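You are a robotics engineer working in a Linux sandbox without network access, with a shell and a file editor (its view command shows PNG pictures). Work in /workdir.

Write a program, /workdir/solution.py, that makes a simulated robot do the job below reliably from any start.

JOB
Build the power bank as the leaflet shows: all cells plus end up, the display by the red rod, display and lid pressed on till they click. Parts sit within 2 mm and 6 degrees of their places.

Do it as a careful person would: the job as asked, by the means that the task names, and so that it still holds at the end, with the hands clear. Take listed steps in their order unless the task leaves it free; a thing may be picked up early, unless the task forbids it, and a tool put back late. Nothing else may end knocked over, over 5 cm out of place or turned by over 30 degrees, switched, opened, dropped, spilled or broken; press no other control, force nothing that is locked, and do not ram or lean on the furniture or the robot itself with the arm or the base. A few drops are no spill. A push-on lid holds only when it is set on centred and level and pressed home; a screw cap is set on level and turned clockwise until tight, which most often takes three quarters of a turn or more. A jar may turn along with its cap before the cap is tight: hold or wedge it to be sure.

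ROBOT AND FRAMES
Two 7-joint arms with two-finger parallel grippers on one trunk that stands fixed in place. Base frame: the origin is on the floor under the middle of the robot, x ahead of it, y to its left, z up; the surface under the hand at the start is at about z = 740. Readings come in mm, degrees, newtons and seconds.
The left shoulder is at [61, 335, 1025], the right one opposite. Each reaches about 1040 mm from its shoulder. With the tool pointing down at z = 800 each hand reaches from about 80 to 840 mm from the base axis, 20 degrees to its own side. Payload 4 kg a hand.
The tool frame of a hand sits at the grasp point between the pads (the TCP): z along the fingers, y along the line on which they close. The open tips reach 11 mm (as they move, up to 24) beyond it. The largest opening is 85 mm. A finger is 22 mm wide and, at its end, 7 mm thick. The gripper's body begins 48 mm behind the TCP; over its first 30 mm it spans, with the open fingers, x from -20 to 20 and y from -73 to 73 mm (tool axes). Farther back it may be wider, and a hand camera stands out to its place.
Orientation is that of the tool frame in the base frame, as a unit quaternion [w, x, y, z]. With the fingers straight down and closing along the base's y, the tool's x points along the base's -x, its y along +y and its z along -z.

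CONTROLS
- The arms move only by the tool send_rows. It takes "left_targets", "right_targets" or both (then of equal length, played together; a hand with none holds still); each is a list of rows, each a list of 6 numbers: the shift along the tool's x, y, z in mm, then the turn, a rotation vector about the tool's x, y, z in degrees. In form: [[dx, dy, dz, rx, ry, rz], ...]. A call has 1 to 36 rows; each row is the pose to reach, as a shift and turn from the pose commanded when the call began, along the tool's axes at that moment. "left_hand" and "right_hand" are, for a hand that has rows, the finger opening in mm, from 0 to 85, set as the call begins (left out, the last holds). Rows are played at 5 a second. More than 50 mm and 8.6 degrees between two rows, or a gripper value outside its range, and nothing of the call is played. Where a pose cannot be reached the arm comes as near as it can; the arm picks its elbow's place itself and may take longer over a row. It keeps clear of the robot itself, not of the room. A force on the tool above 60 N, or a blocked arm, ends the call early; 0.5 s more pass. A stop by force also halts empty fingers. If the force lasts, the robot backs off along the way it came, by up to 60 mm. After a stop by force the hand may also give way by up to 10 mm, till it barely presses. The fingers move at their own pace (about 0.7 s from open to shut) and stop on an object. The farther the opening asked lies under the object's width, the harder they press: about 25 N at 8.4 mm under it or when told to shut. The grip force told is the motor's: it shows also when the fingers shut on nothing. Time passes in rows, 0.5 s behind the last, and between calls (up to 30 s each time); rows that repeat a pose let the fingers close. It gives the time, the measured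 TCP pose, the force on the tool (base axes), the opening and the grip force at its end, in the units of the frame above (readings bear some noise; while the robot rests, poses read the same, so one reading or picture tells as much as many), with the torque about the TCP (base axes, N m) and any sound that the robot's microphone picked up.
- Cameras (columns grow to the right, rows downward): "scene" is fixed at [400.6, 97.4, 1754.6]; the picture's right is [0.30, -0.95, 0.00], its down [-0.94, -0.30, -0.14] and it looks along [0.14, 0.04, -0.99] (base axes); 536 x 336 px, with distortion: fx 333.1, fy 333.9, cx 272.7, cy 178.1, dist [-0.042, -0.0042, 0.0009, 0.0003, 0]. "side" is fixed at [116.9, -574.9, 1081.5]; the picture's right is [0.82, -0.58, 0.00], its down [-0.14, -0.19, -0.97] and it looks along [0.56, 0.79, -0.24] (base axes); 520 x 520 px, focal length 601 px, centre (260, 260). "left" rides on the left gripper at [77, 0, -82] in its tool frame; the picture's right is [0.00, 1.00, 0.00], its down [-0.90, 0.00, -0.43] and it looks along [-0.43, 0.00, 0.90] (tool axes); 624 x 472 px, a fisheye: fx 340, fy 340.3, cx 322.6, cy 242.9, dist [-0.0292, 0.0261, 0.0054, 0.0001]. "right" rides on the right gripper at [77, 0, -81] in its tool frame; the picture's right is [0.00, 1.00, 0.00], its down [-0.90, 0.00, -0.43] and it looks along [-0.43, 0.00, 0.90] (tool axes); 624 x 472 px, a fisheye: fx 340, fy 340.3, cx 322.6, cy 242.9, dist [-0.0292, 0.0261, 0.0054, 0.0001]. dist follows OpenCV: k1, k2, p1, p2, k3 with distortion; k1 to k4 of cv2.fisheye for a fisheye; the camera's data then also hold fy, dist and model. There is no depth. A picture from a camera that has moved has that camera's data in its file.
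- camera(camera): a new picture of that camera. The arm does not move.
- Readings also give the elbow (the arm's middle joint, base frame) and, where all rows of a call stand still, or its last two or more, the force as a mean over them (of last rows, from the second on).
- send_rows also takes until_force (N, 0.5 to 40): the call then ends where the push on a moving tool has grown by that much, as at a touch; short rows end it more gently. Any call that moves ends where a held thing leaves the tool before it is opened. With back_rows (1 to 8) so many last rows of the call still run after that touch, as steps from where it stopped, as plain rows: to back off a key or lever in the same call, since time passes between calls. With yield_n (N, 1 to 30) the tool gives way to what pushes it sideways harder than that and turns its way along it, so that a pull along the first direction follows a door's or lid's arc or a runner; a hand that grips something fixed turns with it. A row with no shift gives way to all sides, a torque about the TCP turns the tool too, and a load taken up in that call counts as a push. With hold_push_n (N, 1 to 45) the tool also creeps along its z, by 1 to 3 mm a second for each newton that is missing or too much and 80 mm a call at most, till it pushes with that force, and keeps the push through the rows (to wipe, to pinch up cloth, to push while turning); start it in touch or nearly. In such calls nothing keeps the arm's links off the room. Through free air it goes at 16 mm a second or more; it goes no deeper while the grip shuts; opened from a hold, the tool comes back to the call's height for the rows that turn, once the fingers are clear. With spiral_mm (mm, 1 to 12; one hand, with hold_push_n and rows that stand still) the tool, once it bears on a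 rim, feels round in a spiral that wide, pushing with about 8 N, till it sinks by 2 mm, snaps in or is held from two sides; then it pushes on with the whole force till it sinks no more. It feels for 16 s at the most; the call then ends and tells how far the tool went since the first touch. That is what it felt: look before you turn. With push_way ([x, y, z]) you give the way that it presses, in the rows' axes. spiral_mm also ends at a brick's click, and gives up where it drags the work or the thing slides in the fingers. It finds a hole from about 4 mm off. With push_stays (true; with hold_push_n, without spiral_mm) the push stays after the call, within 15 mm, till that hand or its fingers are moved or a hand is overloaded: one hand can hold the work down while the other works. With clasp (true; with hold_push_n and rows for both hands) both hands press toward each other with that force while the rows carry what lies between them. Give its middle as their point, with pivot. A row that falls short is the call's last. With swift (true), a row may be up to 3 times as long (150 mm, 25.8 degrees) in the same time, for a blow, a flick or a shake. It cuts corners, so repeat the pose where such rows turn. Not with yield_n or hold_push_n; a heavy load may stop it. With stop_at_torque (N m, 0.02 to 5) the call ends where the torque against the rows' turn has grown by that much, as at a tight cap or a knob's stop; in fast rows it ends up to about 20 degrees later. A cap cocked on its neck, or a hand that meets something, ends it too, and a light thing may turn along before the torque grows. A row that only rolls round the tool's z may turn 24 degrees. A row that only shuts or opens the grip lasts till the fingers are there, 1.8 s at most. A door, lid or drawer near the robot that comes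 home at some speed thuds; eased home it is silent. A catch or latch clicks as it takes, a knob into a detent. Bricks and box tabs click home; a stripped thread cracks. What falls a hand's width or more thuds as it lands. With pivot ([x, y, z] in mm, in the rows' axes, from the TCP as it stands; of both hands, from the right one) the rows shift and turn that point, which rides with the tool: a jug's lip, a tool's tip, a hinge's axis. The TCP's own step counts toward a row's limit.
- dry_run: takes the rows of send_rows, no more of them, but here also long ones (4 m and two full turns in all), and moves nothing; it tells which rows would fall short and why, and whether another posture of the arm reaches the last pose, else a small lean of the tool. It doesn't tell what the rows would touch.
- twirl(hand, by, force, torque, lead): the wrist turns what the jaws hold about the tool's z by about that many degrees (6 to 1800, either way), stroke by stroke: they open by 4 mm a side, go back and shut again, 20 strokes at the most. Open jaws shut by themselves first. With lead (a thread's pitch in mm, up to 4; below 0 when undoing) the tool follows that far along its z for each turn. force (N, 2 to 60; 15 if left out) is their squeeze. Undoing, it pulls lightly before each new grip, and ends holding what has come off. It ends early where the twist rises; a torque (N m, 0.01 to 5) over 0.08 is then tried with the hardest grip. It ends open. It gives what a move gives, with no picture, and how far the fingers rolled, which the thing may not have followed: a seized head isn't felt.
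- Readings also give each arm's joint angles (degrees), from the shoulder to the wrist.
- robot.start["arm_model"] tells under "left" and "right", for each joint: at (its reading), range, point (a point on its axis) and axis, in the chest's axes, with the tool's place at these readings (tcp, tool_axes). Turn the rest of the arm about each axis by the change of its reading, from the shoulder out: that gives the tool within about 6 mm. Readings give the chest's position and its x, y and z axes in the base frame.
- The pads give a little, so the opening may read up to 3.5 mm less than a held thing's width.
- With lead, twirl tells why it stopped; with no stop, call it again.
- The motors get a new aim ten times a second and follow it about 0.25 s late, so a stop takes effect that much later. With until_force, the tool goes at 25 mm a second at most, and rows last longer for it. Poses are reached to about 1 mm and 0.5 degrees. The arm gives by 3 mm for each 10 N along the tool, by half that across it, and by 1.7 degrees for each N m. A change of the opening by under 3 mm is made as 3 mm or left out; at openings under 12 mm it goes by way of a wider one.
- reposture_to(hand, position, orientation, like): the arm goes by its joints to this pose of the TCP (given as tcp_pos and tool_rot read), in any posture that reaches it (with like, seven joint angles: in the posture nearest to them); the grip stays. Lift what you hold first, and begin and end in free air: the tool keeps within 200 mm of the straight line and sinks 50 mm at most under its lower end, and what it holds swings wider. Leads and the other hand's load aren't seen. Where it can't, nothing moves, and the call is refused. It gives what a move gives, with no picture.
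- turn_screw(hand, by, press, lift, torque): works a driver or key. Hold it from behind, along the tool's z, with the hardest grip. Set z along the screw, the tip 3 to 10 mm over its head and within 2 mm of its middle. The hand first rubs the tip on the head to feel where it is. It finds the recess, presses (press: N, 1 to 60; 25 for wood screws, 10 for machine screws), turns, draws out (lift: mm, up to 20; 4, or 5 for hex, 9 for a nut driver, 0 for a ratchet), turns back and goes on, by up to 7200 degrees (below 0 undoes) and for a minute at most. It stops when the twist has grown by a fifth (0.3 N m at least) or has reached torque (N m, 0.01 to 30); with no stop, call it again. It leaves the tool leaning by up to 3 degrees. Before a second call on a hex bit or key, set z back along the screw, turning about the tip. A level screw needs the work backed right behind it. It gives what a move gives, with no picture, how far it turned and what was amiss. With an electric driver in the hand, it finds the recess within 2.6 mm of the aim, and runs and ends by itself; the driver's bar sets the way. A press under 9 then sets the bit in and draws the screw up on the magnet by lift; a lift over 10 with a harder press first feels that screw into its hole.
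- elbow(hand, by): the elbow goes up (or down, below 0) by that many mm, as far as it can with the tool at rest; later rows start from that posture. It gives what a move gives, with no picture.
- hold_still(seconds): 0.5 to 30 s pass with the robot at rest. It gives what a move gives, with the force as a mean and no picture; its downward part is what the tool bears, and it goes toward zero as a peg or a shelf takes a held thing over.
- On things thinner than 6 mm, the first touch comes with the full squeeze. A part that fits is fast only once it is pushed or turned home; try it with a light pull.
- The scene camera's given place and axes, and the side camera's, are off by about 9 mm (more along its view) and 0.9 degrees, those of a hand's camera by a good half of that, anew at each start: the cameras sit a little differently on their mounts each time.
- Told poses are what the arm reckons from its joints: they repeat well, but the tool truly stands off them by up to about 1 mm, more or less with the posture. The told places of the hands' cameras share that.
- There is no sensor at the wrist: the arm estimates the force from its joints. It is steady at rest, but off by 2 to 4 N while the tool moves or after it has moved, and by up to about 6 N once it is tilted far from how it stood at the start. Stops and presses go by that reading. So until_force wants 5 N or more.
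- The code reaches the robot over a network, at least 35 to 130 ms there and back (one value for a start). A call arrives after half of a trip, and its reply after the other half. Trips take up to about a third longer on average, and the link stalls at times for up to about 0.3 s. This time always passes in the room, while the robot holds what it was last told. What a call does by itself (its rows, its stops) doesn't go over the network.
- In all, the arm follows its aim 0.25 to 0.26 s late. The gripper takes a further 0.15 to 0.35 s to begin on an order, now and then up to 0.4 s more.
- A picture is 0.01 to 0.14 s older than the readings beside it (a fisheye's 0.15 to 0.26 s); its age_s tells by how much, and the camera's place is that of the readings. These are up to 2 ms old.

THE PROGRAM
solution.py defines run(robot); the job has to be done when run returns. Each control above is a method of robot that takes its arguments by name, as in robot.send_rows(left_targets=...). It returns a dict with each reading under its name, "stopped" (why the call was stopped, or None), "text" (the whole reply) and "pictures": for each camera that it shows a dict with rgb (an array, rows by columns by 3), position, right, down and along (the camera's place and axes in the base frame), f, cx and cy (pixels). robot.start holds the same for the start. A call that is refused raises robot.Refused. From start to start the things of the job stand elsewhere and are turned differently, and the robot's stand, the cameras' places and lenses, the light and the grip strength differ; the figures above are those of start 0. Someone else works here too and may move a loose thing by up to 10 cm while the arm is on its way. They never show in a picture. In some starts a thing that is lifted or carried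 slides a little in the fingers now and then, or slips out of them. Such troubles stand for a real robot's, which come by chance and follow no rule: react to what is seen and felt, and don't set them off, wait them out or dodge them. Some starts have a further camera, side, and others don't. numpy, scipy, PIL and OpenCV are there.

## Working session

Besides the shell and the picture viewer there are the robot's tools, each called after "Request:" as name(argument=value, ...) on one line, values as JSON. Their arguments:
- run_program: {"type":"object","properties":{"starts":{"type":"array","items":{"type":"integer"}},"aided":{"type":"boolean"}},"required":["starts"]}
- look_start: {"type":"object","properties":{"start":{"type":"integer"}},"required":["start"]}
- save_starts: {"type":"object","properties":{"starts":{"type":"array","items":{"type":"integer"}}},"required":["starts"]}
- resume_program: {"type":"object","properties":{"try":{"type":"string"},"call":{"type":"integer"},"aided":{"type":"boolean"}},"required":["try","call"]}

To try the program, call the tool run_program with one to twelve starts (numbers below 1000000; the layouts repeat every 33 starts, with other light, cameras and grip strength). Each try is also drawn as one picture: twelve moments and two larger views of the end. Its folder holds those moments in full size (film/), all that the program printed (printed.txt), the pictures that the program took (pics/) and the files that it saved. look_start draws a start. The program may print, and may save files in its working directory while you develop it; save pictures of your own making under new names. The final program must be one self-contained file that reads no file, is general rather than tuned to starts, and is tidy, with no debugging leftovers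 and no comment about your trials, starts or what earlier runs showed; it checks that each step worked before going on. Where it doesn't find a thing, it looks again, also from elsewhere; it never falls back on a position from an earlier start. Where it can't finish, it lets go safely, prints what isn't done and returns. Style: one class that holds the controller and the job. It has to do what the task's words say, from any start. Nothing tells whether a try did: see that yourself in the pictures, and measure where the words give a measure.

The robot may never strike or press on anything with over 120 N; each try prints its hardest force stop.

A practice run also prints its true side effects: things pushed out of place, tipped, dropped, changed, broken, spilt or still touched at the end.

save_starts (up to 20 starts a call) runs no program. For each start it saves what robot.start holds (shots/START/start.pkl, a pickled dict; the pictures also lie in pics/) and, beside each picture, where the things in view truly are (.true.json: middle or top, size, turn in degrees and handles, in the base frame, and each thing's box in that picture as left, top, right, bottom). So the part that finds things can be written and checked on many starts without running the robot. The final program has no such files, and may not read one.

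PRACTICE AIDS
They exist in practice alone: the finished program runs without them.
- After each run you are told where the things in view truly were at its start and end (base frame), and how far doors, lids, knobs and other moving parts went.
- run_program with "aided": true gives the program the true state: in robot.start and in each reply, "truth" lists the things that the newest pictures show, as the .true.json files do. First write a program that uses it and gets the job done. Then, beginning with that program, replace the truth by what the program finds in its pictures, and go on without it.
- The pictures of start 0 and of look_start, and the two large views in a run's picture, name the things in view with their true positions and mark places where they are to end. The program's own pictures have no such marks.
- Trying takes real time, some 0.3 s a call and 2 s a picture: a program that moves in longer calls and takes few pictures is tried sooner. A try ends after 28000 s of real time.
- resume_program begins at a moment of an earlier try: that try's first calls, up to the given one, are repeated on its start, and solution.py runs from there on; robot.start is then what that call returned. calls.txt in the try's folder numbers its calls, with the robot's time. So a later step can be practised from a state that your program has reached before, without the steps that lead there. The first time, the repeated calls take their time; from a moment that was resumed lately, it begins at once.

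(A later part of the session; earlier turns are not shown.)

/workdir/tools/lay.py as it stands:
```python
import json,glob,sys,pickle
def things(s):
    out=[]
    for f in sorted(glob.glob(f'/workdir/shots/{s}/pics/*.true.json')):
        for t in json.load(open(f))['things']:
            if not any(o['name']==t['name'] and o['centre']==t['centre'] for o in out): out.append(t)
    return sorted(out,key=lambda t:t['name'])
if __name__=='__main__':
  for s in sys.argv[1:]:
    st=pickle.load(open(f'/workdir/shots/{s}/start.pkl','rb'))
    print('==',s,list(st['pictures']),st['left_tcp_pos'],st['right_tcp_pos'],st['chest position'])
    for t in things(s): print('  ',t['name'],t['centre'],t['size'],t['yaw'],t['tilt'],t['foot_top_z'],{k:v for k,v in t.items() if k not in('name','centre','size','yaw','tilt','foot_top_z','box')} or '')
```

```bash
cd /workdir; cat > tools/lay2.py <<'E'
import sys,pickle
sys.path.insert(0,'/workdir/tools')
from lay import things
for s in list(range(35))+[66]:
    T=things(s)
    b=[t for t in T if t['name']=='green job board'][0]
    c=[t for t in T if t['name']=='black end cap'][0]
    ox,oy=c['centre'][:2]
    def f(t): return f"({t['centre'][0]:.0f},{t['centre'][1]:.0f},{t['centre'][2]:.0f} y{t['yaw']:.0f}"+(f" T{t['tilt']}" if t['tilt'] else '')+")"
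    nm={'aluminium sleeve':'SL','black port lid':'LID','blue control board':'BLU','charge display':'DSP','green spring board':'GRN','orange button':'BTN','tall grey cell holder':'GRY','white cell holder':'WHT'}
    print(s,'cap',f(c),' '.join(nm[t['name']]+f(t) for t in T if t['name'] in nm))
    print('      cells',' '.join(f(t) for t in T if t['name']=='purple cell'), [t['name'] for t in T if t['name'] not in nm and t['name'] not in('purple cell','green job board','black end cap')])
E
python3 tools/lay2.py
```

```text
0 cap (570,130,795 y-90) SL(730,292,790 y-133) LID(482,420,750 y-23) BLU(673,40,753 y159) DSP(760,-113,750 y109) GRN(680,-85,755 y-90) BTN(645,91,751 y166) GRY(742,414,755 y160) WHT(580,345,752 y-90)
      cells (468,-30,778 y18) (510,-85,778 y-90) (508,-174,778 y-111) (565,-30,778 y-90) (565,-85,778 y-90) (565,-140,778 y-90) []
1 cap (570,130,795 y-90) SL(710,345,790 y-90) LID(476,350,750 y140) BLU(671,162,753 y5) DSP(770,-139,750 y42) GRN(680,-85,755 y-90) BTN(703,90,751 y136) GRY(654,309,755 y-79) WHT(580,345,752 y-90)
      cells (478,-34,778 y93) (485,-79,778 y47) (532,-243,749 y1 T90) (565,-30,778 y-90) (565,-85,778 y-90) (565,-140,778 y-90) []
2 cap (570,130,795 y-90) SL(769,360,790 y-84) LID(517,440,750 y-76) BLU(682,152,753 y-134) DSP(733,-115,750 y-90) GRN(680,-85,755 y-90) BTN(609,-230,745 y-127) GRY(634,328,755 y94) WHT(580,345,752 y-90)
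      cells (419,-6,749 y88 T90) (510,-85,778 y-90) (510,-140,778 y-90) (565,-30,778 y-90) (565,-85,778 y-90) (565,-140,778 y-90) []
3 cap (570,130,795 y-90) SL(698,280,790 y106) LID(493,450,750 y130) BLU(623,-85,760 y-90) DSP(733,-115,750 y-90) GRN(680,-85,755 y-90) BTN(750,-192,751 y34) GRY(640,345,755 y-90) WHT(586,433,752 y92)
      cells (440,-71,772 y81) (510,-85,778 y-90) (510,-140,778 y-90) (568,-1,778 y71) (565,-85,778 y-90) (565,-140,778 y-90) []
4 cap (570,230,795 y-90) SL(729,430,790 y116) LID(475,510,750 y-21) BLU(701,195,753 y87) DSP(733,-15,750 y-90) GRN(680,15,755 y-90) BTN(640,210,751 y-103) GRY(640,445,755 y-90) WHT(580,445,752 y-90)
      cells (430,61,749 y92 T90) (533,32,778 y-6) (541,-93,778 y-104) (565,70,778 y-90) (565,15,778 y-90) (565,-40,778 y-90) []
5 cap (620,180,795 y-90) SL(736,381,790 y-96) LID(526,420,750 y105) BLU(703,-179,751 y-42 T5) DSP(783,-65,750 y-90) GRN(730,-35,755 y-90) BTN(739,156,751 y5) GRY(690,395,755 y-90) WHT(623,449,752 y89)
      cells (505,10,772 y-25) (560,-35,778 y-90) (581,-156,778 y157) (615,20,778 y-90) (615,-35,778 y-90) (615,-90,778 y-90) []
6 cap (570,130,795 y-90) SL(761,391,790 y17) LID(474,354,750 y24) BLU(613,38,753 y93) DSP(733,-115,750 y-90) GRN(680,-85,755 y-90) BTN(751,99,751 y64) GRY(719,274,755 y44) WHT(580,345,752 y-90)
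      cells (519,-9,778 y46) (519,-119,778 y-67) (424,-201,772 y88) (565,-30,778 y-90) (565,-85,778 y-90) (565,-140,778 y-90) []
7 cap (620,130,795 y-90) SL(679,235,790 y-1) LID(521,404,750 y21) BLU(736,76,753 y52) DSP(813,-144,750 y5) GRN(730,-85,755 y-90) BTN(676,-229,745 y-138) GRY(690,345,755 y-90) WHT(630,345,752 y-90)
      cells (576,3,778 y99) (560,-85,778 y-90) (560,-140,778 y-90) (615,-30,778 y-90) (615,-85,778 y-90) (615,-140,778 y-90) []
8 cap (570,130,795 y-90) SL(408,410,754 y92 T90) LID(517,345,750 y-90) BLU(789,-191,752 y156 T5) DSP(733,-115,750 y-90) GRN(680,-85,755 y-90) BTN(630,82,751 y-175) GRY(600,421,755 y118) WHT(729,411,752 y-52)
      cells (527,15,778 y160) (510,-85,778 y-90) (546,-208,778 y-8) (565,-30,778 y-90) (565,-85,778 y-90) (565,-140,778 y-90) []
9 cap (620,180,795 y-90) SL(732,439,790 y28) LID(527,444,750 y-74) BLU(659,-171,751 y-16 T9) DSP(783,-65,750 y-90) GRN(730,-35,755 y-90) BTN(680,120,751 y23) GRY(693,281,755 y-102) WHT(630,395,752 y-90)
      cells (576,73,778 y142) (560,-35,778 y-90) (567,-116,778 y-97) (615,20,778 y-90) (615,-35,778 y-90) (615,-90,778 y-90) []
10 cap (570,130,795 y-90) SL(618,235,790 y-1) LID(459,401,750 y137 T6) BLU(633,99,753 y73) DSP(755,-131,750 y44) GRN(680,-85,755 y-90) BTN(612,-228,745 y-134) GRY(755,283,755 y106) WHT(580,345,752 y-90)
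      cells (447,-94,772 y162) (517,-64,778 y7) (510,-140,778 y-90) (565,-30,778 y-90) (565,-85,778 y-90) (565,-140,778 y-90) []
11 cap (570,130,795 y-90) SL(673,403,790 y113) LID(476,357,750 y117) BLU(629,-149,758 y-85 T5) DSP(733,-115,750 y-90) GRN(680,-85,755 y-90) BTN(776,-197,751 y139) GRY(673,225,755 y179) WHT(582,388,752 y-95)
      cells (541,29,778 y-165) (515,-62,778 y118) (510,-140,778 y-90) (565,-30,778 y-90) (565,-85,778 y-90) (565,-140,778 y-90) []
12 cap (620,180,795 y-90) SL(776,337,790 y94) LID(582,495,750 y93) BLU(688,150,753 y-95) DSP(783,-65,750 y-90) GRN(730,-35,755 y-90) BTN(716,167,751 y-130) GRY(697,436,755 y66) WHT(630,395,752 y-90)
      cells (490,56,772 y75) (581,-10,778 y-36) (530,-66,778 y80) (615,20,778 y-90) (615,-35,778 y-90) (615,-90,778 y-90) []
13 cap (620,80,795 y-90) SL(778,370,790 y51) LID(533,387,750 y47) BLU(811,-61,753 y-92) DSP(768,-190,750 y-118) GRN(730,-135,755 y-90) BTN(640,-230,751 y7) GRY(690,295,755 y-90) WHT(625,236,752 y-115)
      cells (491,-121,772 y47) (560,-135,778 y-90) (545,-223,778 y161) (601,-100,778 y11) (615,-135,778 y-90) (615,-190,778 y-90) []
14 cap (570,130,795 y-90) SL(751,377,790 y-79) LID(458,405,750 y36 T5) BLU(751,-8,753 y104) DSP(733,-115,750 y-90) GRN(680,-85,755 y-90) BTN(714,29,751 y117) GRY(640,345,755 y-90) WHT(580,345,752 y-90)
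      cells (439,-47,772 y-47) (527,-99,778 y-153) (543,-195,778 y101) (565,-30,778 y-90) (565,-85,778 y-90) (565,-140,778 y-90) []
15 cap (570,80,795 y-90) SL(767,366,790 y-48) LID(518,362,750 y-76) BLU(674,72,753 y-100) DSP(752,-171,750 y8) GRN(680,-135,755 y-90) BTN(686,-39,751 y42) GRY(640,295,755 y-90) WHT(580,295,752 y-90)
      cells (456,-99,772 y-106) (510,-135,778 y-90) (528,-202,778 y105) (565,-80,778 y-90) (565,-135,778 y-90) (565,-190,778 y-90) []
16 cap (570,130,795 y-90) SL(707,385,790 y-91) LID(471,352,750 y-124) BLU(626,-13,758 y79 T4) DSP(733,-115,750 y-90) GRN(680,-85,755 y-90) BTN(657,-189,751 y-130) GRY(634,242,755 y-83) WHT(580,345,752 y-90)
      cells (471,-18,778 y42) (510,-85,778 y-90) (522,-234,772 y-68) (565,-30,778 y-90) (565,-85,778 y-90) (565,-140,778 y-90) []
17 cap (570,130,795 y-90) SL(745,403,790 y-150) LID(473,403,750 y-69) BLU(680,187,753 y-44) DSP(767,-141,750 y-34) GRN(680,-85,755 y-90) BTN(714,-85,751 y42) GRY(640,345,755 y-90) WHT(580,345,752 y-90)
      cells (523,12,778 y-153) (510,-85,778 y-90) (510,-140,778 y-90) (565,-30,778 y-90) (565,-85,778 y-90) (560,-177,778 y151) []
18 cap (570,230,795 y-90) SL(762,517,790 y-150) LID(536,476,750 y-116) BLU(790,-68,752 y-147 T5) DSP(736,-47,750 y92) GRN(680,15,755 y-90) BTN(617,189,751 y71) GRY(640,445,755 y-90) WHT(700,313,752 y-168)
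      cells (455,85,772 y159) (510,15,778 y-90) (509,-103,778 y148) (565,70,778 y-90) (565,15,778 y-90) (565,-40,778 y-90) []
19 cap (570,130,795 y-90) SL(726,284,790 y104) LID(517,345,750 y-90) BLU(623,-85,760 y-90) DSP(768,-120,750 y42) GRN(680,-85,755 y-90) BTN(678,77,751 y180) GRY(711,434,755 y128) WHT(580,345,752 y-90)
      cells (507,34,778 y60) (494,-52,778 y174) (510,-140,778 y-90) (565,-30,778 y-90) (565,-85,778 y-90) (565,-140,778 y-90) []
20 cap (570,130,795 y-90) SL(748,409,790 y166) LID(496,423,750 y113) BLU(722,93,753 y-109) DSP(745,-145,750 y35) GRN(680,-85,755 y-90) BTN(732,-192,751 y-164) GRY(647,272,755 y77) WHT(573,392,752 y98)
      cells (468,12,778 y-163) (510,-85,778 y-90) (476,-143,778 y98) (565,-30,778 y-90) (565,-85,778 y-90) (565,-140,778 y-90) []
21 cap (570,130,795 y-90) SL(733,432,790 y144) LID(514,386,750 y-43) BLU(670,76,753 y114) DSP(720,-142,750 y15) GRN(680,-85,755 y-90) BTN(680,165,751 y69) GRY(640,345,755 y-90) WHT(758,258,752 y87)
      cells (413,121,772 y-101) (510,-85,778 y-90) (479,-175,778 y66) (565,-30,778 y-90) (565,-85,778 y-90) (565,-140,778 y-90) []
22 cap (620,80,795 y-90) SL(811,355,790 y19) LID(516,314,751 y-44 T7) BLU(695,131,753 y57) DSP(783,-165,750 y-90) GRN(730,-135,755 y-90) BTN(657,-111,751 y86) GRY(690,295,755 y-90) WHT(630,295,752 y-90)
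      cells (497,-38,772 y-2) (519,-158,778 y48) (533,-211,778 y-126) (563,-101,778 y-80) (615,-135,778 y-90) (615,-190,778 y-90) []
23 cap (570,130,795 y-90) SL(755,393,790 y-12) LID(464,359,750 y-159) BLU(670,134,753 y2) DSP(752,-149,750 y-7) GRN(680,-85,755 y-90) BTN(763,186,751 y156) GRY(640,345,755 y-90) WHT(597,354,752 y94)
      cells (486,-4,778 y-108) (523,-66,778 y-18) (526,-220,772 y174) (565,-30,778 y-90) (565,-85,778 y-90) (556,-183,778 y-52) []
24 cap (620,130,795 y-90) SL(760,345,790 y-90) LID(561,339,750 y-102) BLU(670,-53,760 y95) DSP(817,-119,750 y-10) GRN(730,-85,755 y-90) BTN(793,11,751 y-98) GRY(703,301,755 y81) WHT(630,345,752 y-90)
      cells (521,-9,778 y113) (536,-59,778 y136) (572,-163,778 y-33) (615,-30,778 y-90) (615,-85,778 y-90) (615,-140,778 y-90) []
25 cap (570,130,795 y-90) SL(728,429,790 y137) LID(488,388,750 y-68) BLU(660,84,753 y-82) DSP(771,-145,750 y-55) GRN(680,-85,755 y-90) BTN(701,-192,751 y-141) GRY(753,267,755 y-83) WHT(580,345,752 y-90)
      cells (500,30,778 y95) (510,-85,778 y-90) (510,-140,778 y-90) (565,-30,778 y-90) (565,-85,778 y-90) (565,-140,778 y-90) []
26 cap (620,180,795 y-90) SL(783,486,790 y-85) LID(532,441,750 y83) BLU(724,-166,751 y175 T16) DSP(792,-77,750 y-21) GRN(730,-35,755 y-90) BTN(662,152,751 y-45) GRY(690,395,755 y-90) WHT(630,395,752 y-90)
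      cells (498,-44,772 y12) (551,-55,778 y-150) (560,-90,778 y-90) (615,20,778 y-90) (615,-35,778 y-90) (615,-90,778 y-90) []
27 cap (570,180,795 y-90) SL(708,277,790 y-2) LID(491,447,750 y-79) BLU(708,120,753 y72) DSP(733,-65,750 y-90) GRN(680,-35,755 y-90) BTN(704,176,751 y51) GRY(682,399,755 y50) WHT(580,395,752 y-90)
      cells (544,80,778 y11) (510,-35,778 y-90) (527,-135,778 y70) (565,20,778 y-90) (565,-35,778 y-90) (559,-68,778 y72) []
28 cap (620,180,795 y-90) SL(685,497,790 y1) LID(529,425,750 y108) BLU(684,-150,753 y170) DSP(790,-105,750 y11) GRN(730,-35,755 y-90) BTN(782,-143,751 y134) GRY(746,312,755 y31) WHT(630,395,752 y-90)
      cells (520,-2,778 y-173) (560,-35,778 y-90) (560,-90,778 y-90) (615,20,778 y-90) (615,-35,778 y-90) (615,-90,778 y-90) []
29 cap (620,180,795 y-90) SL(791,460,790 y29) LID(534,443,750 y-50) BLU(674,95,753 y-79) DSP(738,-133,750 y85) GRN(730,-35,755 y-90) BTN(765,116,751 y45) GRY(702,309,755 y88) WHT(630,395,752 y-90)
      cells (472,112,749 y84 T90) (533,-18,778 y-121) (476,-91,772 y-117) (615,20,778 y-90) (601,-58,778 y-5) (615,-90,778 y-90) []
30 cap (570,130,795 y-90) SL(662,412,790 y124) LID(497,413,750 y-54) BLU(760,-162,753 y92) DSP(733,-115,750 y-90) GRN(680,-85,755 y-90) BTN(650,112,751 y42) GRY(754,360,755 y-91) WHT(580,345,752 y-90)
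      cells (483,-52,778 y-78) (510,-85,778 y-90) (528,-167,778 y96) (565,-30,778 y-90) (565,-85,778 y-90) (565,-140,778 y-90) []
31 cap (620,180,795 y-90) SL(779,452,790 y106) LID(533,433,750 y152) BLU(671,109,753 y82) DSP(783,-65,750 y-90) GRN(730,-35,755 y-90) BTN(737,239,751 y108) GRY(690,395,755 y-90) WHT(630,395,752 y-90)
      cells (525,32,778 y103) (560,-35,778 y-90) (560,-90,778 y-90) (615,20,778 y-90) (615,-35,778 y-90) (615,-90,778 y-90) []
32 cap (570,230,795 y-90) SL(679,548,790 y-176) LID(465,528,751 y-48 T7) BLU(670,144,753 y-156) DSP(733,-15,750 y-90) GRN(680,15,755 y-90) BTN(718,-121,746 y4 T96) GRY(737,436,755 y-101) WHT(641,317,752 y-71)
      cells (416,104,749 y89 T90) (429,-48,772 y-107) (510,-40,778 y-90) (565,70,778 y-90) (565,15,778 y-90) (565,-40,778 y-90) []
33 cap (570,130,795 y-90) SL(730,292,790 y-133) LID(482,420,750 y-23) BLU(673,40,753 y159) DSP(760,-113,750 y109) GRN(680,-85,755 y-90) BTN(645,91,751 y166) GRY(742,414,755 y160) WHT(580,345,752 y-90)
      cells (468,-30,778 y18) (510,-85,778 y-90) (508,-174,778 y-111) (565,-30,778 y-90) (565,-85,778 y-90) (565,-140,778 y-90) []
34 cap (570,130,795 y-90) SL(710,345,790 y-90) LID(476,350,750 y140) BLU(671,162,753 y5) DSP(770,-139,750 y42) GRN(680,-85,755 y-90) BTN(703,90,751 y136) GRY(654,309,755 y-79) WHT(580,345,752 y-90)
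      cells (478,-34,778 y93) (485,-79,778 y47) (532,-243,749 y1 T90) (565,-30,778 y-90) (565,-85,778 y-90) (565,-140,778 y-90) []
66 cap (570,130,795 y-90) SL(730,292,790 y-133) LID(482,420,750 y-23) BLU(673,40,753 y159) DSP(760,-113,750 y109) GRN(680,-85,755 y-90) BTN(645,91,751 y166) GRY(742,414,755 y160) WHT(580,345,752 y-90)
      cells (468,-30,778 y18) (510,-85,778 y-90) (508,-174,778 y-111) (565,-30,778 y-90) (565,-85,778 y-90) (565,-140,778 y-90) []
```

```bash
cd /workdir; cat > tools/base.py <<'E'
import numpy as np, cv2, pickle
from scipy.spatial.transform import Rotation as Rot
DOWN=np.array([[-1.,0,0],[0,1,0],[0,0,-1]])
def rz(a): return Rot.from_euler('z',a,degrees=True).as_matrix()
def ry(a): return Rot.from_euler('y',a,degrees=True).as_matrix()
def rx(a): return Rot.from_euler('x',a,degrees=True).as_matrix()
def qmat(q): return Rot.from_quat([q[1],q[2],q[3],q[0]]).as_matrix()
class B:
    def __init__(s,robot):
        s.r=robot; s.last=robot.start; s.n=0
    def pose(s,h): return np.array(s.last[h+'_tcp_pos'],float),qmat(s.last[h+'_tool_rot'])
    def go(s,h,p,R=None,hand=None,step=45,**kw):
        p0,R0=s.pose(h)
        R=R0 if R is None else R
        d=R0.T@(np.array(p,float)-p0); rv=Rot.from_matrix(R0.T@R).as_rotvec(degrees=True)
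        n=int(max(1,np.ceil(np.linalg.norm(d)/step),np.ceil(np.linalg.norm(rv)/8)))
        rows=[[float(x) for x in np.r_[d,rv]*(i+1)/n] for i in range(n)]
        a={h+'_targets':rows}
        if hand is not None: a[h+'_hand']=hand
        s.last=s.r.send_rows(**a,**kw)
        p1,R1=s.pose(h)
        print(h,'->',np.round(p,1),'at',p1,'err',np.round(np.degrees(Rot.from_matrix(R1.T@R).magnitude()),1),s.last['stopped'],s.last[h+'_joint angles'],s.last[h+'_wrist_force'],s.last[h+'_opening'],list(s.last['pictures']))
        return s.last
    def snap(s,c,name):
        o=s.r.camera(camera=c)
        pickle.dump(dict(pic=o['pictures'][c],truth=o.get('truth'),read={k:v for k,v in s.last.items() if k not in('pictures',)}),open(f'{name}.pkl','wb'))
        return o
    def look(s,h,target,dist,yaw,pitch,name,roll=0):
        # camera optical axis points at target; pitch = angle of axis from vertical
        R=rz(yaw)@ry(-(pitch-25.5))@DOWN@rz(roll)
        al=R@np.array([-0.431,0,0.902])
        c=np.array(target,float)-al*dist
        p=c-R@np.array([77,0,-82.])
        s.go(h,p,R); s.snap(h,name)
E
cat > tools/ex1.py <<'E'
def run(robot):
    b=B(robot)
    print([m for m in dir(robot) if not m.startswith('_')])
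    b.go('right',[450,-350,1050])
    b.go('left',[560,130,1050],DOWN)
    print(b.last['text'])
    b.look('left',[880,60,880],330,0,62,'leaf0')
    print(b.last['text'])
    for i,y in enumerate([170,60,-50]):
        b.look('left',[890,y,915],205,0,62,f'leafT{i}')
    for i,y in enumerate([-50,60,170]):
        b.look('left',[860,y,840],215,0,55,f'leafB{i}')
    b.go('left',[560,130,1050],DOWN)
E
cat tools/base.py tools/ex1.py > solution.py
```

```text
(no output)
```

```bash
cd /workdir; cat > tools/cam.py <<'E'
import numpy as np, cv2
def axes(p): 
    R=np.array([p['right'],p['down'],p['along']],float)
    u,_,vt=np.linalg.svd(R); return u@vt
def project(p,X):
    X=np.asarray(X,float); c=(X-np.array(p['position']))@axes(p).T
    f=p['f'];fy=p.get('fy',f)
    if p.get('model')=='fisheye':
        r=np.hypot(c[...,0],c[...,1])+1e-9; th=np.arctan2(r,c[...,2]);k=p['dist'];t2=th*th
        td=th*(1+t2*(k[0]+t2*(k[1]+t2*(k[2]+t2*k[3]))))
        x=c[...,0]/r*td;y=c[...,1]/r*td
    else:
        x=c[...,0]/c[...,2];y=c[...,1]/c[...,2]
        if 'dist' in p:
            k1,k2,p1,p2,k3=p['dist'];r2=x*x+y*y;g=1+r2*(k1+r2*(k2+r2*k3))
            x,y=x*g+2*p1*x*y+p2*(r2+2*x*x),y*g+p1*(r2+2*y*y)+2*p2*x*y
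    return np.stack([f*x+p['cx'],fy*y+p['cy']],-1)
def ray(p,uv):
    uv=np.asarray(uv,float);f=p['f'];fy=p.get('fy',f)
    x=(uv[...,0]-p['cx'])/f;y=(uv[...,1]-p['cy'])/fy
    if p.get('model')=='fisheye':
        td=np.hypot(x,y)+1e-12;th=td.copy();k=p['dist']
        for _ in range(12):
            t2=th*th;th=td/(1+t2*(k[0]+t2*(k[1]+t2*(k[2]+t2*k[3]))))
        c=np.stack([x/td*np.sin(th),y/td*np.sin(th),np.cos(th)],-1)
    else:
        x0,y0=x.copy(),y.copy()
        if 'dist' in p:
            k1,k2,p1,p2,k3=p['dist']
            for _ in range(10):
                r2=x*x+y*y;g=1+r2*(k1+r2*(k2+r2*k3))
                x,y=(x0-2*p1*x*y-p2*(r2+2*x*x))/g,(y0-p1*(r2+2*y*y)-2*p2*x*y)/g
        c=np.stack([x,y,np.ones_like(x)],-1);c/=np.linalg.norm(c,axis=-1,keepdims=True)
    return c@axes(p)
def onplane(p,uv,z):
    d=ray(p,uv);o=np.array(p['position'],float)
    return o+d*((z-o[2])/d[...,2])[...,None]
def tri(obs):
    A=np.zeros((3,3));b=np.zeros(3)
    for p,uv in obs:
        d=ray(p,np.array(uv,float));M=np.eye(3)-np.outer(d,d);A+=M;b+=M@np.array(p['position'])
    return np.linalg.solve(A,b)
E
python3 -c "
import sys,pickle;sys.path.insert(0,'tools')
from cam import *
s=pickle.load(open('shots/0/start.pkl','rb'))['pictures']
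print('leaflet corners')
print(tri([(s['scene'],(233,84)),(s['side'],(285,290))]))
print(tri([(s['scene'],(365,116)),(s['side'],(456,350))]))
print(tri([(s['scene'],(392,22)),(s['side'],(517,162))]))
"
```

```text
leaflet corners
[808.30302886 347.45620523 736.97972411]
[812.06278026 -76.65157952 752.457404  ]
[ 967.38159497  -39.59129089 1007.59681595]
```

```bash
cd /workdir; cat > tools/ex1.py <<'E'
def run(robot):
    b=B(robot)
    print([m for m in dir(robot) if not m.startswith('_')])
    b.go('right',[450,-350,1050])
    b.go('left',[560,130,1050],DOWN)
    print(b.last['text'])
    b.look('left',[880,130,900],330,0,62,'leaf0')
    print(b.last['text'])
    for i,y in enumerate([280,180,80,-20]):
        b.look('left',[915,y,945],190,0,62,f'leafT{i}')
    for i,y in enumerate([-20,80,180,280]):
        b.look('left',[885,y,880],190,0,58,f'leafM{i}')
    for i,y in enumerate([280,180,80,-20]):
        b.look('left',[845,y,810],190,0,52,f'leafB{i}')
    b.go('left',[560,130,1050],DOWN)
E
cat tools/base.py tools/ex1.py > solution.py
```

```text
(no output)
```

Request:
run_program(starts=[0], aided=true)

```text
start 0: the program ran to its end; ended at 27 s after 29 calls; force stops 0; side effects: none; picture: runs/004_start0/film.png
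truly, at the start (base frame, mm): green spring board middle [680.0, -85.0, 755.0], turned -90.0 degrees; tall grey cell holder middle [742.0, 414.0, 755.0], turned 160.0 degrees; purple cell middle [468.0, -30.0, 778.0], turned 18.0 degrees; purple cell middle [510.0, -85.0, 778.0], turned -90.0 degrees; purple cell middle [508.0, -174.0, 778.0], turned -111.0 degrees; purple cell middle [565.0, -30.0, 778.0], turned -90.0 degrees; purple cell middle [565.0, -85.0, 778.0], turned -90.0 degrees; purple cell middle [565.0, -140.0, 778.0], turned -90.0 degrees; white cell holder middle [580.0, 345.0, 752.0], turned -90.0 degrees; blue control board middle [673.0, 40.0, 753.0], turned 159.0 degrees; orange button middle [645.0, 91.0, 751.0], turned 166.0 degrees; aluminium sleeve middle [730.0, 292.0, 790.0], turned -133.0 degrees; charge display middle [760.0, -113.0, 750.0], turned 109.0 degrees; black port lid middle [482.0, 420.0, 750.0], turned -23.0 degrees; black end cap middle [570.0, 130.0, 795.0], turned -90.0 degrees; green job board middle [625.0, 130.0, 759.0], turned -90.0 degrees
truly, at the end (base frame, mm): green spring board middle [680.0, -85.0, 755.0], turned -90.0 degrees; tall grey cell holder middle [742.0, 414.0, 755.0], turned 160.0 degrees; purple cell middle [468.0, -30.0, 778.0], turned 18.0 degrees; purple cell middle [510.0, -85.0, 778.0], turned -90.0 degrees; purple cell middle [508.0, -174.0, 778.0], turned -111.0 degrees; purple cell middle [565.0, -30.0, 778.0], turned -90.0 degrees; purple cell middle [565.0, -85.0, 778.0], turned -90.0 degrees; purple cell middle [565.0, -140.0, 778.0], turned -90.0 degrees; white cell holder middle [580.0, 345.0, 752.0], turned -90.0 degrees; blue control board middle [673.0, 40.0, 753.0], turned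 159.0 degrees; orange button middle [645.0, 91.0, 751.0], turned 166.0 degrees; aluminium sleeve middle [730.0, 292.0, 790.0], turned -133.0 degrees; charge display middle [760.0, -113.0, 750.0], turned 109.0 degrees; black port lid middle [482.0, 420.0, 750.0], turned -23.0 degrees; black end cap middle [570.0, 130.0, 795.0], turned -90.0 degrees; green job board middle [625.0, 130.0, 759.0], turned -90.0 degrees
4.4
left_tcp_pos: [699.2, 129.6, 1035.5]
left_tool_rot: [0.316, 0.001, 0.949, -0.001]
left_wrist_force: [1.2, 0.0, -0.8]
left_torque: [0.02, 0.06, 0.1]
left_opening: 85.3
left_grip_force: 0.0
left_joint angles: [14.9, 29.6, -14.0, 81.6, 34.5, 39.9, 134.0]
left_elbow: [261.0, 282.2, 1392.0]
right_tcp_pos: [449.6, -349.6, 1049.7]
right_tool_rot: [0.0, 0.0, 1.0, 0.0]
right_wrist_force: [-0.1, -0.3, 0.7]
right_torque: [-0.13, -0.17, -0.17]
right_opening: 85.3
right_grip_force: 0.1
right_joint angles: [-43.5, 19.3, -55.2, 91.3, 16.2, 77.9, 166.3]
right_elbow: [151.9, -428.0, 1424.1]
left joints allow a turn about the tool's z of: [50.0, -360.0]
chest position: [0.0, 0.3, 1024.8]
chest axes: [[1.0, 0.0, 0.0], [0.0, 1.0, 0.0], [0.0, 0.0, 1.0]]
left -> [ 857.9  280.  1013.9] at [ 857.8  280.3 1013.6] err 0.2 None [-3.8, 48.4, -21.1, 52.2, 26.2, 46.5, 162.5] [2.0, 1.2, 0.4] 85.3 []
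left -> [ 857.9  180.  1013.9] at [ 858.2  180.2 1014.5] err 0.3 None [7.6, 50.7, -17.4, 46.5, 29.1, 50.6, 153.5] [0.8, 2.4, -0.7] 85.3 []
left -> [ 857.9   80.  1013.9] at [ 858.6   81.3 1014.4] err 0.2 None [18.0, 56.8, -15.3, 33.1, 30.6, 58.6, 148.9] [1.6, 2.4, -0.9] 85.3 []
left -> [ 857.9  -20.  1013.9] at [ 856.3   -4.1 1014. ] err 0.4 None [28.3, 70.5, -13.5, 2.3, 30.7, 74.6, 151.5] [0.6, 1.2, 0.3] 85.3 []
left -> [832.9 -20.  952.8] at [832.2 -20.5 953. ] err 0.3 None [28.0, 66.9, -13.3, 19.7, 30.6, 66.5, 144.4] [0.6, 1.2, 0.6] 85.3 []
left -> [832.9  80.  952.8] at [833.5  79.8 951.8] err 0.4 None [17.5, 56.6, -14.8, 42.8, 30.2, 53.8, 145.3] [1.4, 0.8, 0.4] 85.3 []
left -> [832.9 180.  952.8] at [833.1 180.5 952.5] err 0.3 None [6.8, 51.2, -17.3, 54.9, 29.7, 46.0, 150.8] [1.3, 0.3, 0.3] 85.3 []
left -> [832.9 280.  952.8] at [832.5 279.6 952.6] err 0.2 None [-4.6, 49.2, -21.2, 60.1, 28.3, 42.3, 159.2] [1.6, 1.1, -0.1] 85.3 []
left -> [800.7 280.  887.8] at [800.2 280.1 888.6] err 0.5 None [-5.1, 51.3, -20.9, 65.2, 28.2, 41.1, 157.5] [1.2, 1.1, -0.5] 85.3 []
left -> [800.7 180.  887.8] at [800.1 181.1 887.8] err 0.2 None [5.9, 53.3, -18.3, 60.3, 30.0, 45.0, 149.1] [1.0, 1.0, -1.2] 85.3 []
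left -> [800.7  80.  887.8] at [800.5  79.6 887.1] err 0.3 None [16.5, 58.1, -16.5, 49.4, 30.8, 52.1, 143.1] [1.0, 0.8, 0.1] 85.3 []
left -> [800.7 -20.  887.8] at [800.4 -19.9 887.6] err 0.3 None [26.6, 66.4, -15.5, 30.4, 30.8, 62.5, 140.8] [2.0, 0.3, 0.0] 85.3 []
left -> [ 560  130 1050] at [ 561.4  129.2 1051.4] err 0.1 None [9.6, 34.8, -24.8, 60.1, 13.9, 87.8, 149.1] [1.1, 0.1, 0.5] 85.3 []
```

```bash
cd /workdir; ls runs/004_start0 runs/004_start0/pics; head -30 runs/004_start0/printed.txt; cat runs/004_start0/calls.txt | head
```

```text
runs/004_start0:
calls.txt
film
film.png
leaf0.pkl
leafB0.pkl
leafB1.pkl
leafB2.pkl
leafB3.pkl
leafM0.pkl
leafM1.pkl
leafM2.pkl
leafM3.pkl
leafT0.pkl
leafT1.pkl
leafT2.pkl
leafT3.pkl
pics
printed.txt
solution.py

runs/004_start0/pics:
000_left.json
000_left.png
000_right.json
000_right.png
000_scene.json
000_scene.png
000_side.json
000_side.png
004_left.json
004_left.png
007_left.json
007_left.png
009_left.json
009_left.png
011_left.json
011_left.png
014_left.json
014_left.png
016_left.json
016_left.png
018_left.json
018_left.png
020_left.json
020_left.png
023_left.json
023_left.png
025_left.json
025_left.png
027_left.json
027_left.png
029_left.json
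029_left.png
032_left.json
032_left.png
['Refused', 'start']
right -> [ 450 -350 1050] at [ 449.6 -349.9 1049.6] err 0.2 None [-43.6, 19.3, -55.3, 91.3, 16.1, 77.8, 166.5] [-0.4, -0.2, 0.9] 85.3 []
left -> [ 560  130 1050] at [ 560.2  130.1 1050. ] err 0.4 None [10.2, 34.5, -23.2, 60.4, 12.8, 87.6, 149.7] [-0.7, -0.9, -0.7] 85.3 []
clock: 2.7
left_tcp_pos: [560.2, 130.1, 1050.0]
left_tool_rot: [-0.003, -0.001, 1.0, 0.0]
left_wrist_force: [-0.7, -0.9, -0.7]
left_torque: [-0.02, -0.09, 0.13]
left_opening: 85.3
left_grip_force: 0.0
left_joint angles: [10.2, 34.5, -23.2, 60.4, 12.8, 87.6, 149.7]
left_elbow: [294.1, 294.2, 1373.0]
right_tcp_pos: [449.5, -349.6, 1049.8]
right_tool_rot: [0.001, 0.0, 1.0, 0.0]
right_wrist_force: [-0.2, -0.2, 0.8]
right_torque: [-0.13, -0.18, -0.15]
right_opening: 85.3
right_grip_force: 0.0
right_joint angles: [-43.5, 19.3, -55.2, 91.3, 16.2, 77.8, 166.3]
right_elbow: [151.9, -428.0, 1424.1]
left joints allow a turn about the tool's z of: [30.0, -360.0]
chest position: [-0.1, 0.3, 1024.8]
chest axes: [[1.0, 0.0, 0.0001], [0.0, 1.0, 0.0], [-0.0001, 0.0, 1.0]]
left -> [ 699.3  130.  1034.6] at [ 699.2  129.6 1035.5] err 0.4 None [14.9, 29.6, -14.0, 81.6, 34.5, 39.9, 134.0] [1.2, 0.0, -0.8] 85.3 []
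clock: 4.4
left_tcp_pos: [699.2, 129.6, 1035.5]
left_tool_rot: [0.316, 0.001, 0.949, -0.001]
left_wrist_force: [1.2, 0.0, -0.8]
left_torque: [0.02, 0.06, 0.1]
left_opening: 85.3
1 1.5 s send_rows
2 2.7 s send_rows
3 4.4 s send_rows
4 4.5 s camera
5 6.1 s send_rows
6 6.2 s camera
7 7.3 s send_rows
8 7.4 s camera
9 9.3 s send_rows
10 9.4 s camera
```

```bash
cd /workdir; cat > tools/leaf.py <<'E'
import sys,pickle;sys.path.insert(0,'tools')
from cam import *
d='runs/004_start0/'
P={n:pickle.load(open(d+n+'.pkl','rb'))['pic'] for n in ['leaf0']+[f'leaf{r}{i}' for r in 'TMB' for i in range(4)]}
im=P['leaf0']['rgb'][::-1,::-1]
cv2.imwrite('view/l0.png',cv2.resize(im,None,fx=2,fy=2,interpolation=cv2.INTER_CUBIC)[...,::-1])
for n,p in P.items():
    cv2.imwrite(f'view/{n}.png',cv2.resize(p['rgb'][::-1,::-1],None,fx=2,fy=2,interpolation=cv2.INTER_CUBIC)[...,::-1])
E
python3 tools/leaf.py
```

```text
(no output)
```

View /workdir/view/l0.png

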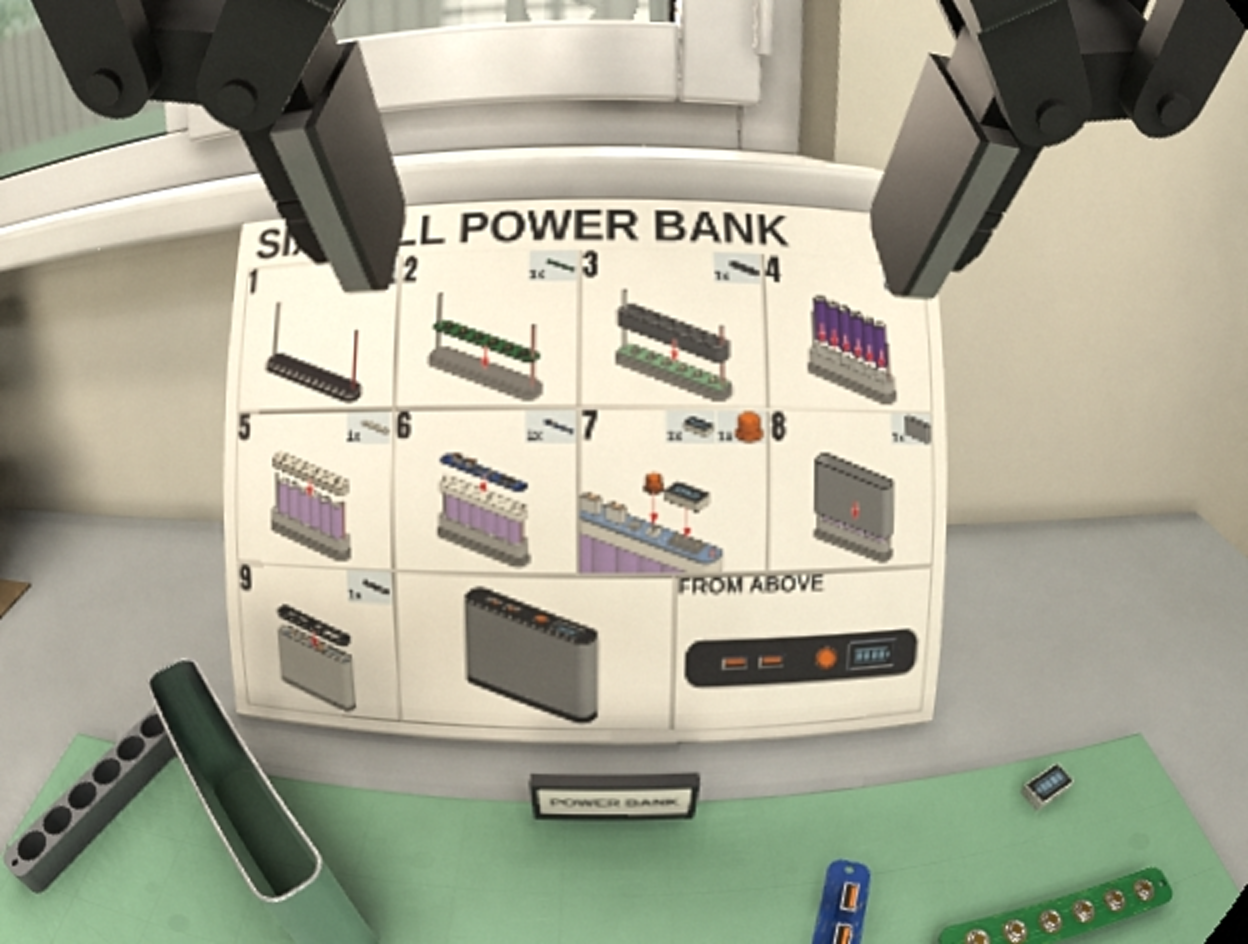

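```bash
cd /workdir; python3 -c "
import cv2,numpy as np
def c(n): return cv2.imread(f'view/{n}.png')[230:900,250:1000]
cv2.imwrite('view/a.png',np.vstack([np.hstack([c('leafM2'),c('leafM1')]),np.hstack([c('leafM0'),c('leafB3')])]))
"
```

```text
(no output)
```

View /workdir/view/a.png

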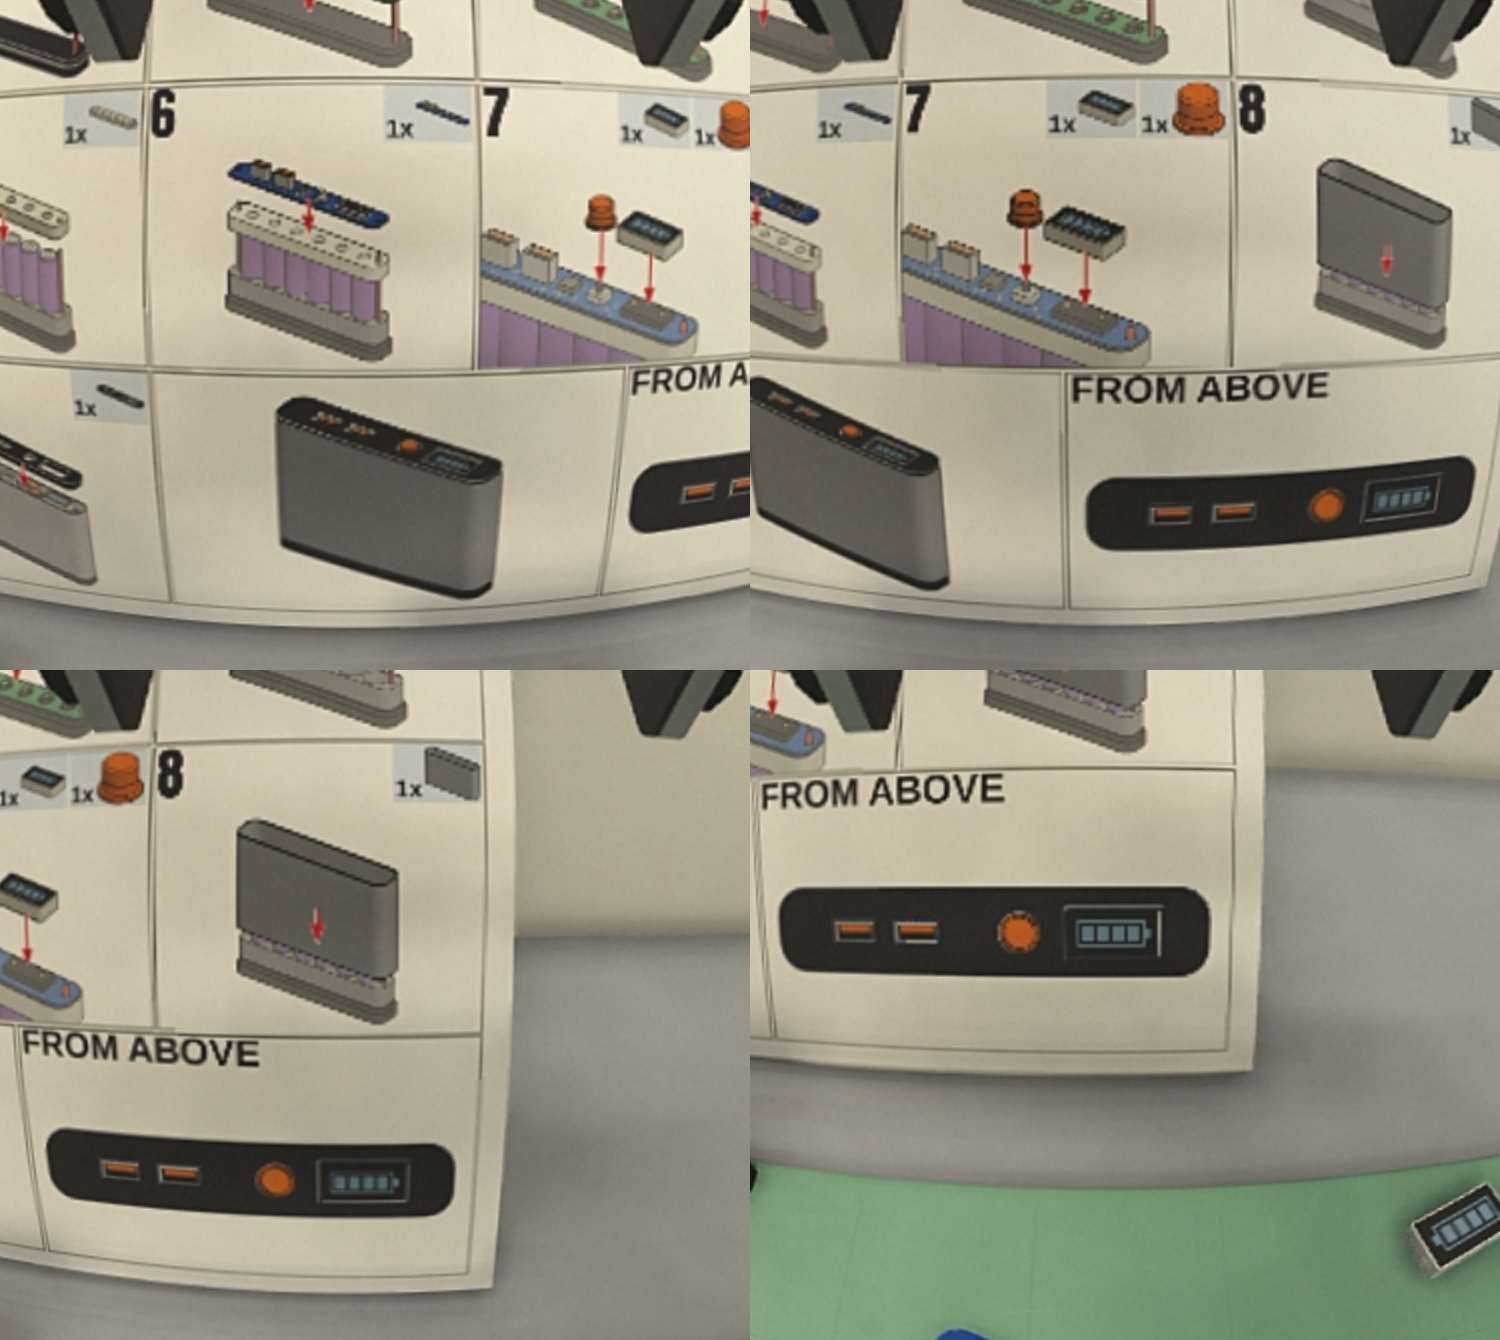

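```bash
cd /workdir; cat > tools/ex2.py <<'E'
def run(robot):
    b=B(robot)
    b.go('right',[450,-400,1050])
    def tour(h,name,t,views):
        for i,(d,yaw,pitch) in enumerate(views):
            b.look(h,t,d,yaw,pitch,f'{name}{i}')
    def up(h):
        p,R=b.pose(h); b.go(h,[p[0],p[1],1000],DOWN)
    b.go('left',[560,130,1050],DOWN)
    tour('left','cap',[570,130,760],[(240,0,0),(220,0,25.5),(170,0,60),(200,-60,45)])
    up('left')
    tour('left','rodr',[570,65,800],[(130,0,60)])
    tour('left','rodg',[570,195,800],[(130,0,60)])
    up('left')
    tour('left','wht',[580,345,755],[(160,0,0),(135,0,25.5),(130,0,55)])
    up('left')
    tour('left','lid',[482,420,752],[(160,0,0),(135,-30,25.5),(130,-80,50)])
    up('left')
    b.go('left',[700,414,1000],DOWN)
    tour('left','gry',[742,414,760],[(220,0,0),(190,-60,25.5)])
    up('left')
    tour('left','slv',[730,292,830],[(160,0,0),(160,-30,25.5),(170,-43,55)])
    up('left')
    b.go('left',[500,400,1050],DOWN)
    b.go('right',[600,-80,1000],DOWN)
    tour('right','blu',[673,40,752],[(170,0,0),(150,20,25.5),(150,60,45)])
    up('right')
    tour('right','btn',[645,91,752],[(130,50,25.5)])
    up('right')
    tour('right','grn',[680,-85,755],[(170,0,0),(135,0,25.5),(160,0,45)])
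    up('right')
    tour('right','dsp',[760,-113,750],[(150,0,0),(125,0,25.5),(125,20,45),(125,90,45)])
    up('right')
    tour('right','cel',[535,-90,800],[(170,0,0),(150,0,25.5),(170,0,55)])
    up('right')
E
cat tools/base.py tools/ex2.py > solution.py
```

```text
(no output)
```

Request:
run_program(starts=[0], aided=true)

```text
start 0: the program ran to its end; ended at 94 s after 78 calls; force stops 0; side effects: none; picture: runs/005_start0/film.png
truly, at the start (base frame, mm): green spring board middle [680.0, -85.0, 755.0], turned -90.0 degrees; tall grey cell holder middle [742.0, 414.0, 755.0], turned 160.0 degrees; purple cell middle [468.0, -30.0, 778.0], turned 18.0 degrees; purple cell middle [510.0, -85.0, 778.0], turned -90.0 degrees; purple cell middle [508.0, -174.0, 778.0], turned -111.0 degrees; purple cell middle [565.0, -30.0, 778.0], turned -90.0 degrees; purple cell middle [565.0, -85.0, 778.0], turned -90.0 degrees; purple cell middle [565.0, -140.0, 778.0], turned -90.0 degrees; white cell holder middle [580.0, 345.0, 752.0], turned -90.0 degrees; blue control board middle [673.0, 40.0, 753.0], turned 159.0 degrees; orange button middle [645.0, 91.0, 751.0], turned 166.0 degrees; aluminium sleeve middle [730.0, 292.0, 790.0], turned -133.0 degrees; charge display middle [760.0, -113.0, 750.0], turned 109.0 degrees; black port lid middle [482.0, 420.0, 750.0], turned -23.0 degrees; black end cap middle [570.0, 130.0, 795.0], turned -90.0 degrees; green job board middle [625.0, 130.0, 759.0], turned -90.0 degrees
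truly, at the end (base frame, mm): green spring board middle [680.0, -85.0, 755.0], turned -90.0 degrees; tall grey cell holder middle [742.0, 414.0, 755.0], turned 160.0 degrees; purple cell middle [468.0, -30.0, 778.0], turned 18.0 degrees; purple cell middle [510.0, -85.0, 778.0], turned -90.0 degrees; purple cell middle [508.0, -174.0, 778.0], turned -111.0 degrees; purple cell middle [565.0, -30.0, 778.0], turned -90.0 degrees; purple cell middle [565.0, -85.0, 778.0], turned -90.0 degrees; purple cell middle [565.0, -140.0, 778.0], turned -90.0 degrees; white cell holder middle [580.0, 345.0, 752.0], turned -90.0 degrees; blue control board middle [673.0, 40.0, 753.0], turned 159.0 degrees; orange button middle [645.0, 91.0, 751.0], turned 165.0 degrees; aluminium sleeve middle [730.0, 292.0, 790.0], turned -133.0 degrees; charge display middle [760.0, -113.0, 750.0], turned 108.0 degrees; black port lid middle [482.0, 420.0, 750.0], turned -23.0 degrees; black end cap middle [578.0, 131.0, 798.0], turned -90.0 degrees; green job board middle [625.0, 130.0, 759.0], turned -90.0 degrees
6] 85.3 []
right -> [684.6  44.2 805.3] at [684.1  44.1 806.4] err 0.2 None [29.9, 81.8, -35.7, 4.7, 35.5, 94.6, 167.2] [-0.8, -0.3, -1.0] 85.3 []
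right -> [669.9  34.7 806.4] at [671.4  35.3 806. ] err 1.2 None [1.4, 86.4, -95.2, 61.6, 90.4, 76.9, 175.5] [-1.8, 1.8, 0.9] 85.3 []
right -> [ 671.4   35.3 1000. ] at [670.3  35.  966.5] err 10.7 None [29.8, 71.0, -87.1, 4.1, 85.8, 104.9, 155.9] [-0.5, 0.9, 0.2] 85.3 []
right -> [658.5 107.1 787.3] at [660.2  81.6 845.9] err 13.6 None [31.8, 81.7, -104.7, 9.0, 103.2, 99.2, 175.9] [0.3, 0.9, 1.6] 85.3 []
right -> [ 660.2   81.6 1000. ] at [659.6  81.6 867.8] err 31.5 None [34.4, 79.1, -93.0, 2.3, 92.5, 99.5, 174.9] [-0.4, 0.6, 0.7] 85.3 []
right -> [714.1 -85.  817.8] at [659.4  81.7 867.7] err 41.3 None [34.4, 79.1, -93.1, 2.3, 92.5, 99.5, 174.9] [-0.5, 0.7, 0.8] 85.3 []
right -> [698.8 -85.  794.8] at [697.3 -85.  794.7] err 0.3 None [4.8, 85.6, -94.4, 40.2, 90.2, 96.2, 134.8] [0.2, 1.0, 0.5] 85.3 []
right -> [666.8 -85.  816.4] at [667.6 -85.9 816.5] err 0.5 None [-6.0, 82.5, -91.4, 79.0, 102.0, 87.2, 106.9] [-0.1, 0.8, 0.4] 85.3 []
right -> [ 667.6  -85.9 1000. ] at [668.  -85.5 999.8] err 0.5 None [11.2, 68.3, -95.5, 25.5, 85.1, 112.0, 140.9] [-2.1, -0.5, 0.8] 85.3 []
right -> [ 794.1 -113.   792.8] at [687.4 -90.5 964.6] err 21.4 None [20.2, 71.3, -92.1, 2.1, 89.6, 112.5, 156.7] [-2.2, -0.4, 0.4] 85.3 []
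right -> [ 783.1 -113.   780.8] at [ 732.8 -102.4  872.3] err 1.6 None [19.0, 78.8, -101.0, 1.2, 100.0, 102.9, 159.9] [-1.8, 0.7, 1.9] 85.3 []
right -> [ 770.8 -109.1  786.7] at [ 770.8 -108.4  786.1] err 0.3 None [-5.6, 90.8, -100.7, 57.0, 106.6, 81.8, 149.0] [-0.7, 0.5, -0.8] 85.3 []
right -> [ 760.  -101.5  786.7] at [ 767.9 -106.9  787.1] err 48.5 None [-8.0, 89.3, -97.6, 54.2, 95.3, 77.0, 175.4] [-1.7, 0.9, 0.8] 85.3 []
right -> [ 767.9 -106.9 1000. ] at [ 767.5 -107.6  923.9] err 16.4 None [16.4, 74.8, -93.0, 3.6, 91.2, 98.5, 174.7] [-0.5, -0.5, 0.8] 85.3 []
right -> [569.1 -90.  862.8] at [569.6 -89.5 862.8] err 0.6 None [5.8, 82.8, -96.7, 37.3, 72.1, 117.3, 130.5] [-0.5, -1.6, 2.2] 85.3 []
right -> [547.4 -90.  853.3] at [547.2 -89.9 853.3] err 0.6 None [-7.0, 74.1, -89.0, 79.5, 73.6, 92.0, 107.4] [-0.5, -0.7, 0.4] 85.3 []
right -> [503.1 -90.  863.9] at [502.4 -90.4 863.8] err 0.4 None [-6.3, 64.5, -84.4, 116.1, 97.4, 84.0, 68.6] [0.1, 2.5, -0.1] 85.3 []
right -> [ 502.4  -90.4 1000. ] at [ 503.4  -89.9 1000.7] err 0.3 None [-6.8, 60.0, -95.4, 75.6, 61.8, 101.5, 106.9] [-0.2, -0.5, -0.6] 85.3 []
```

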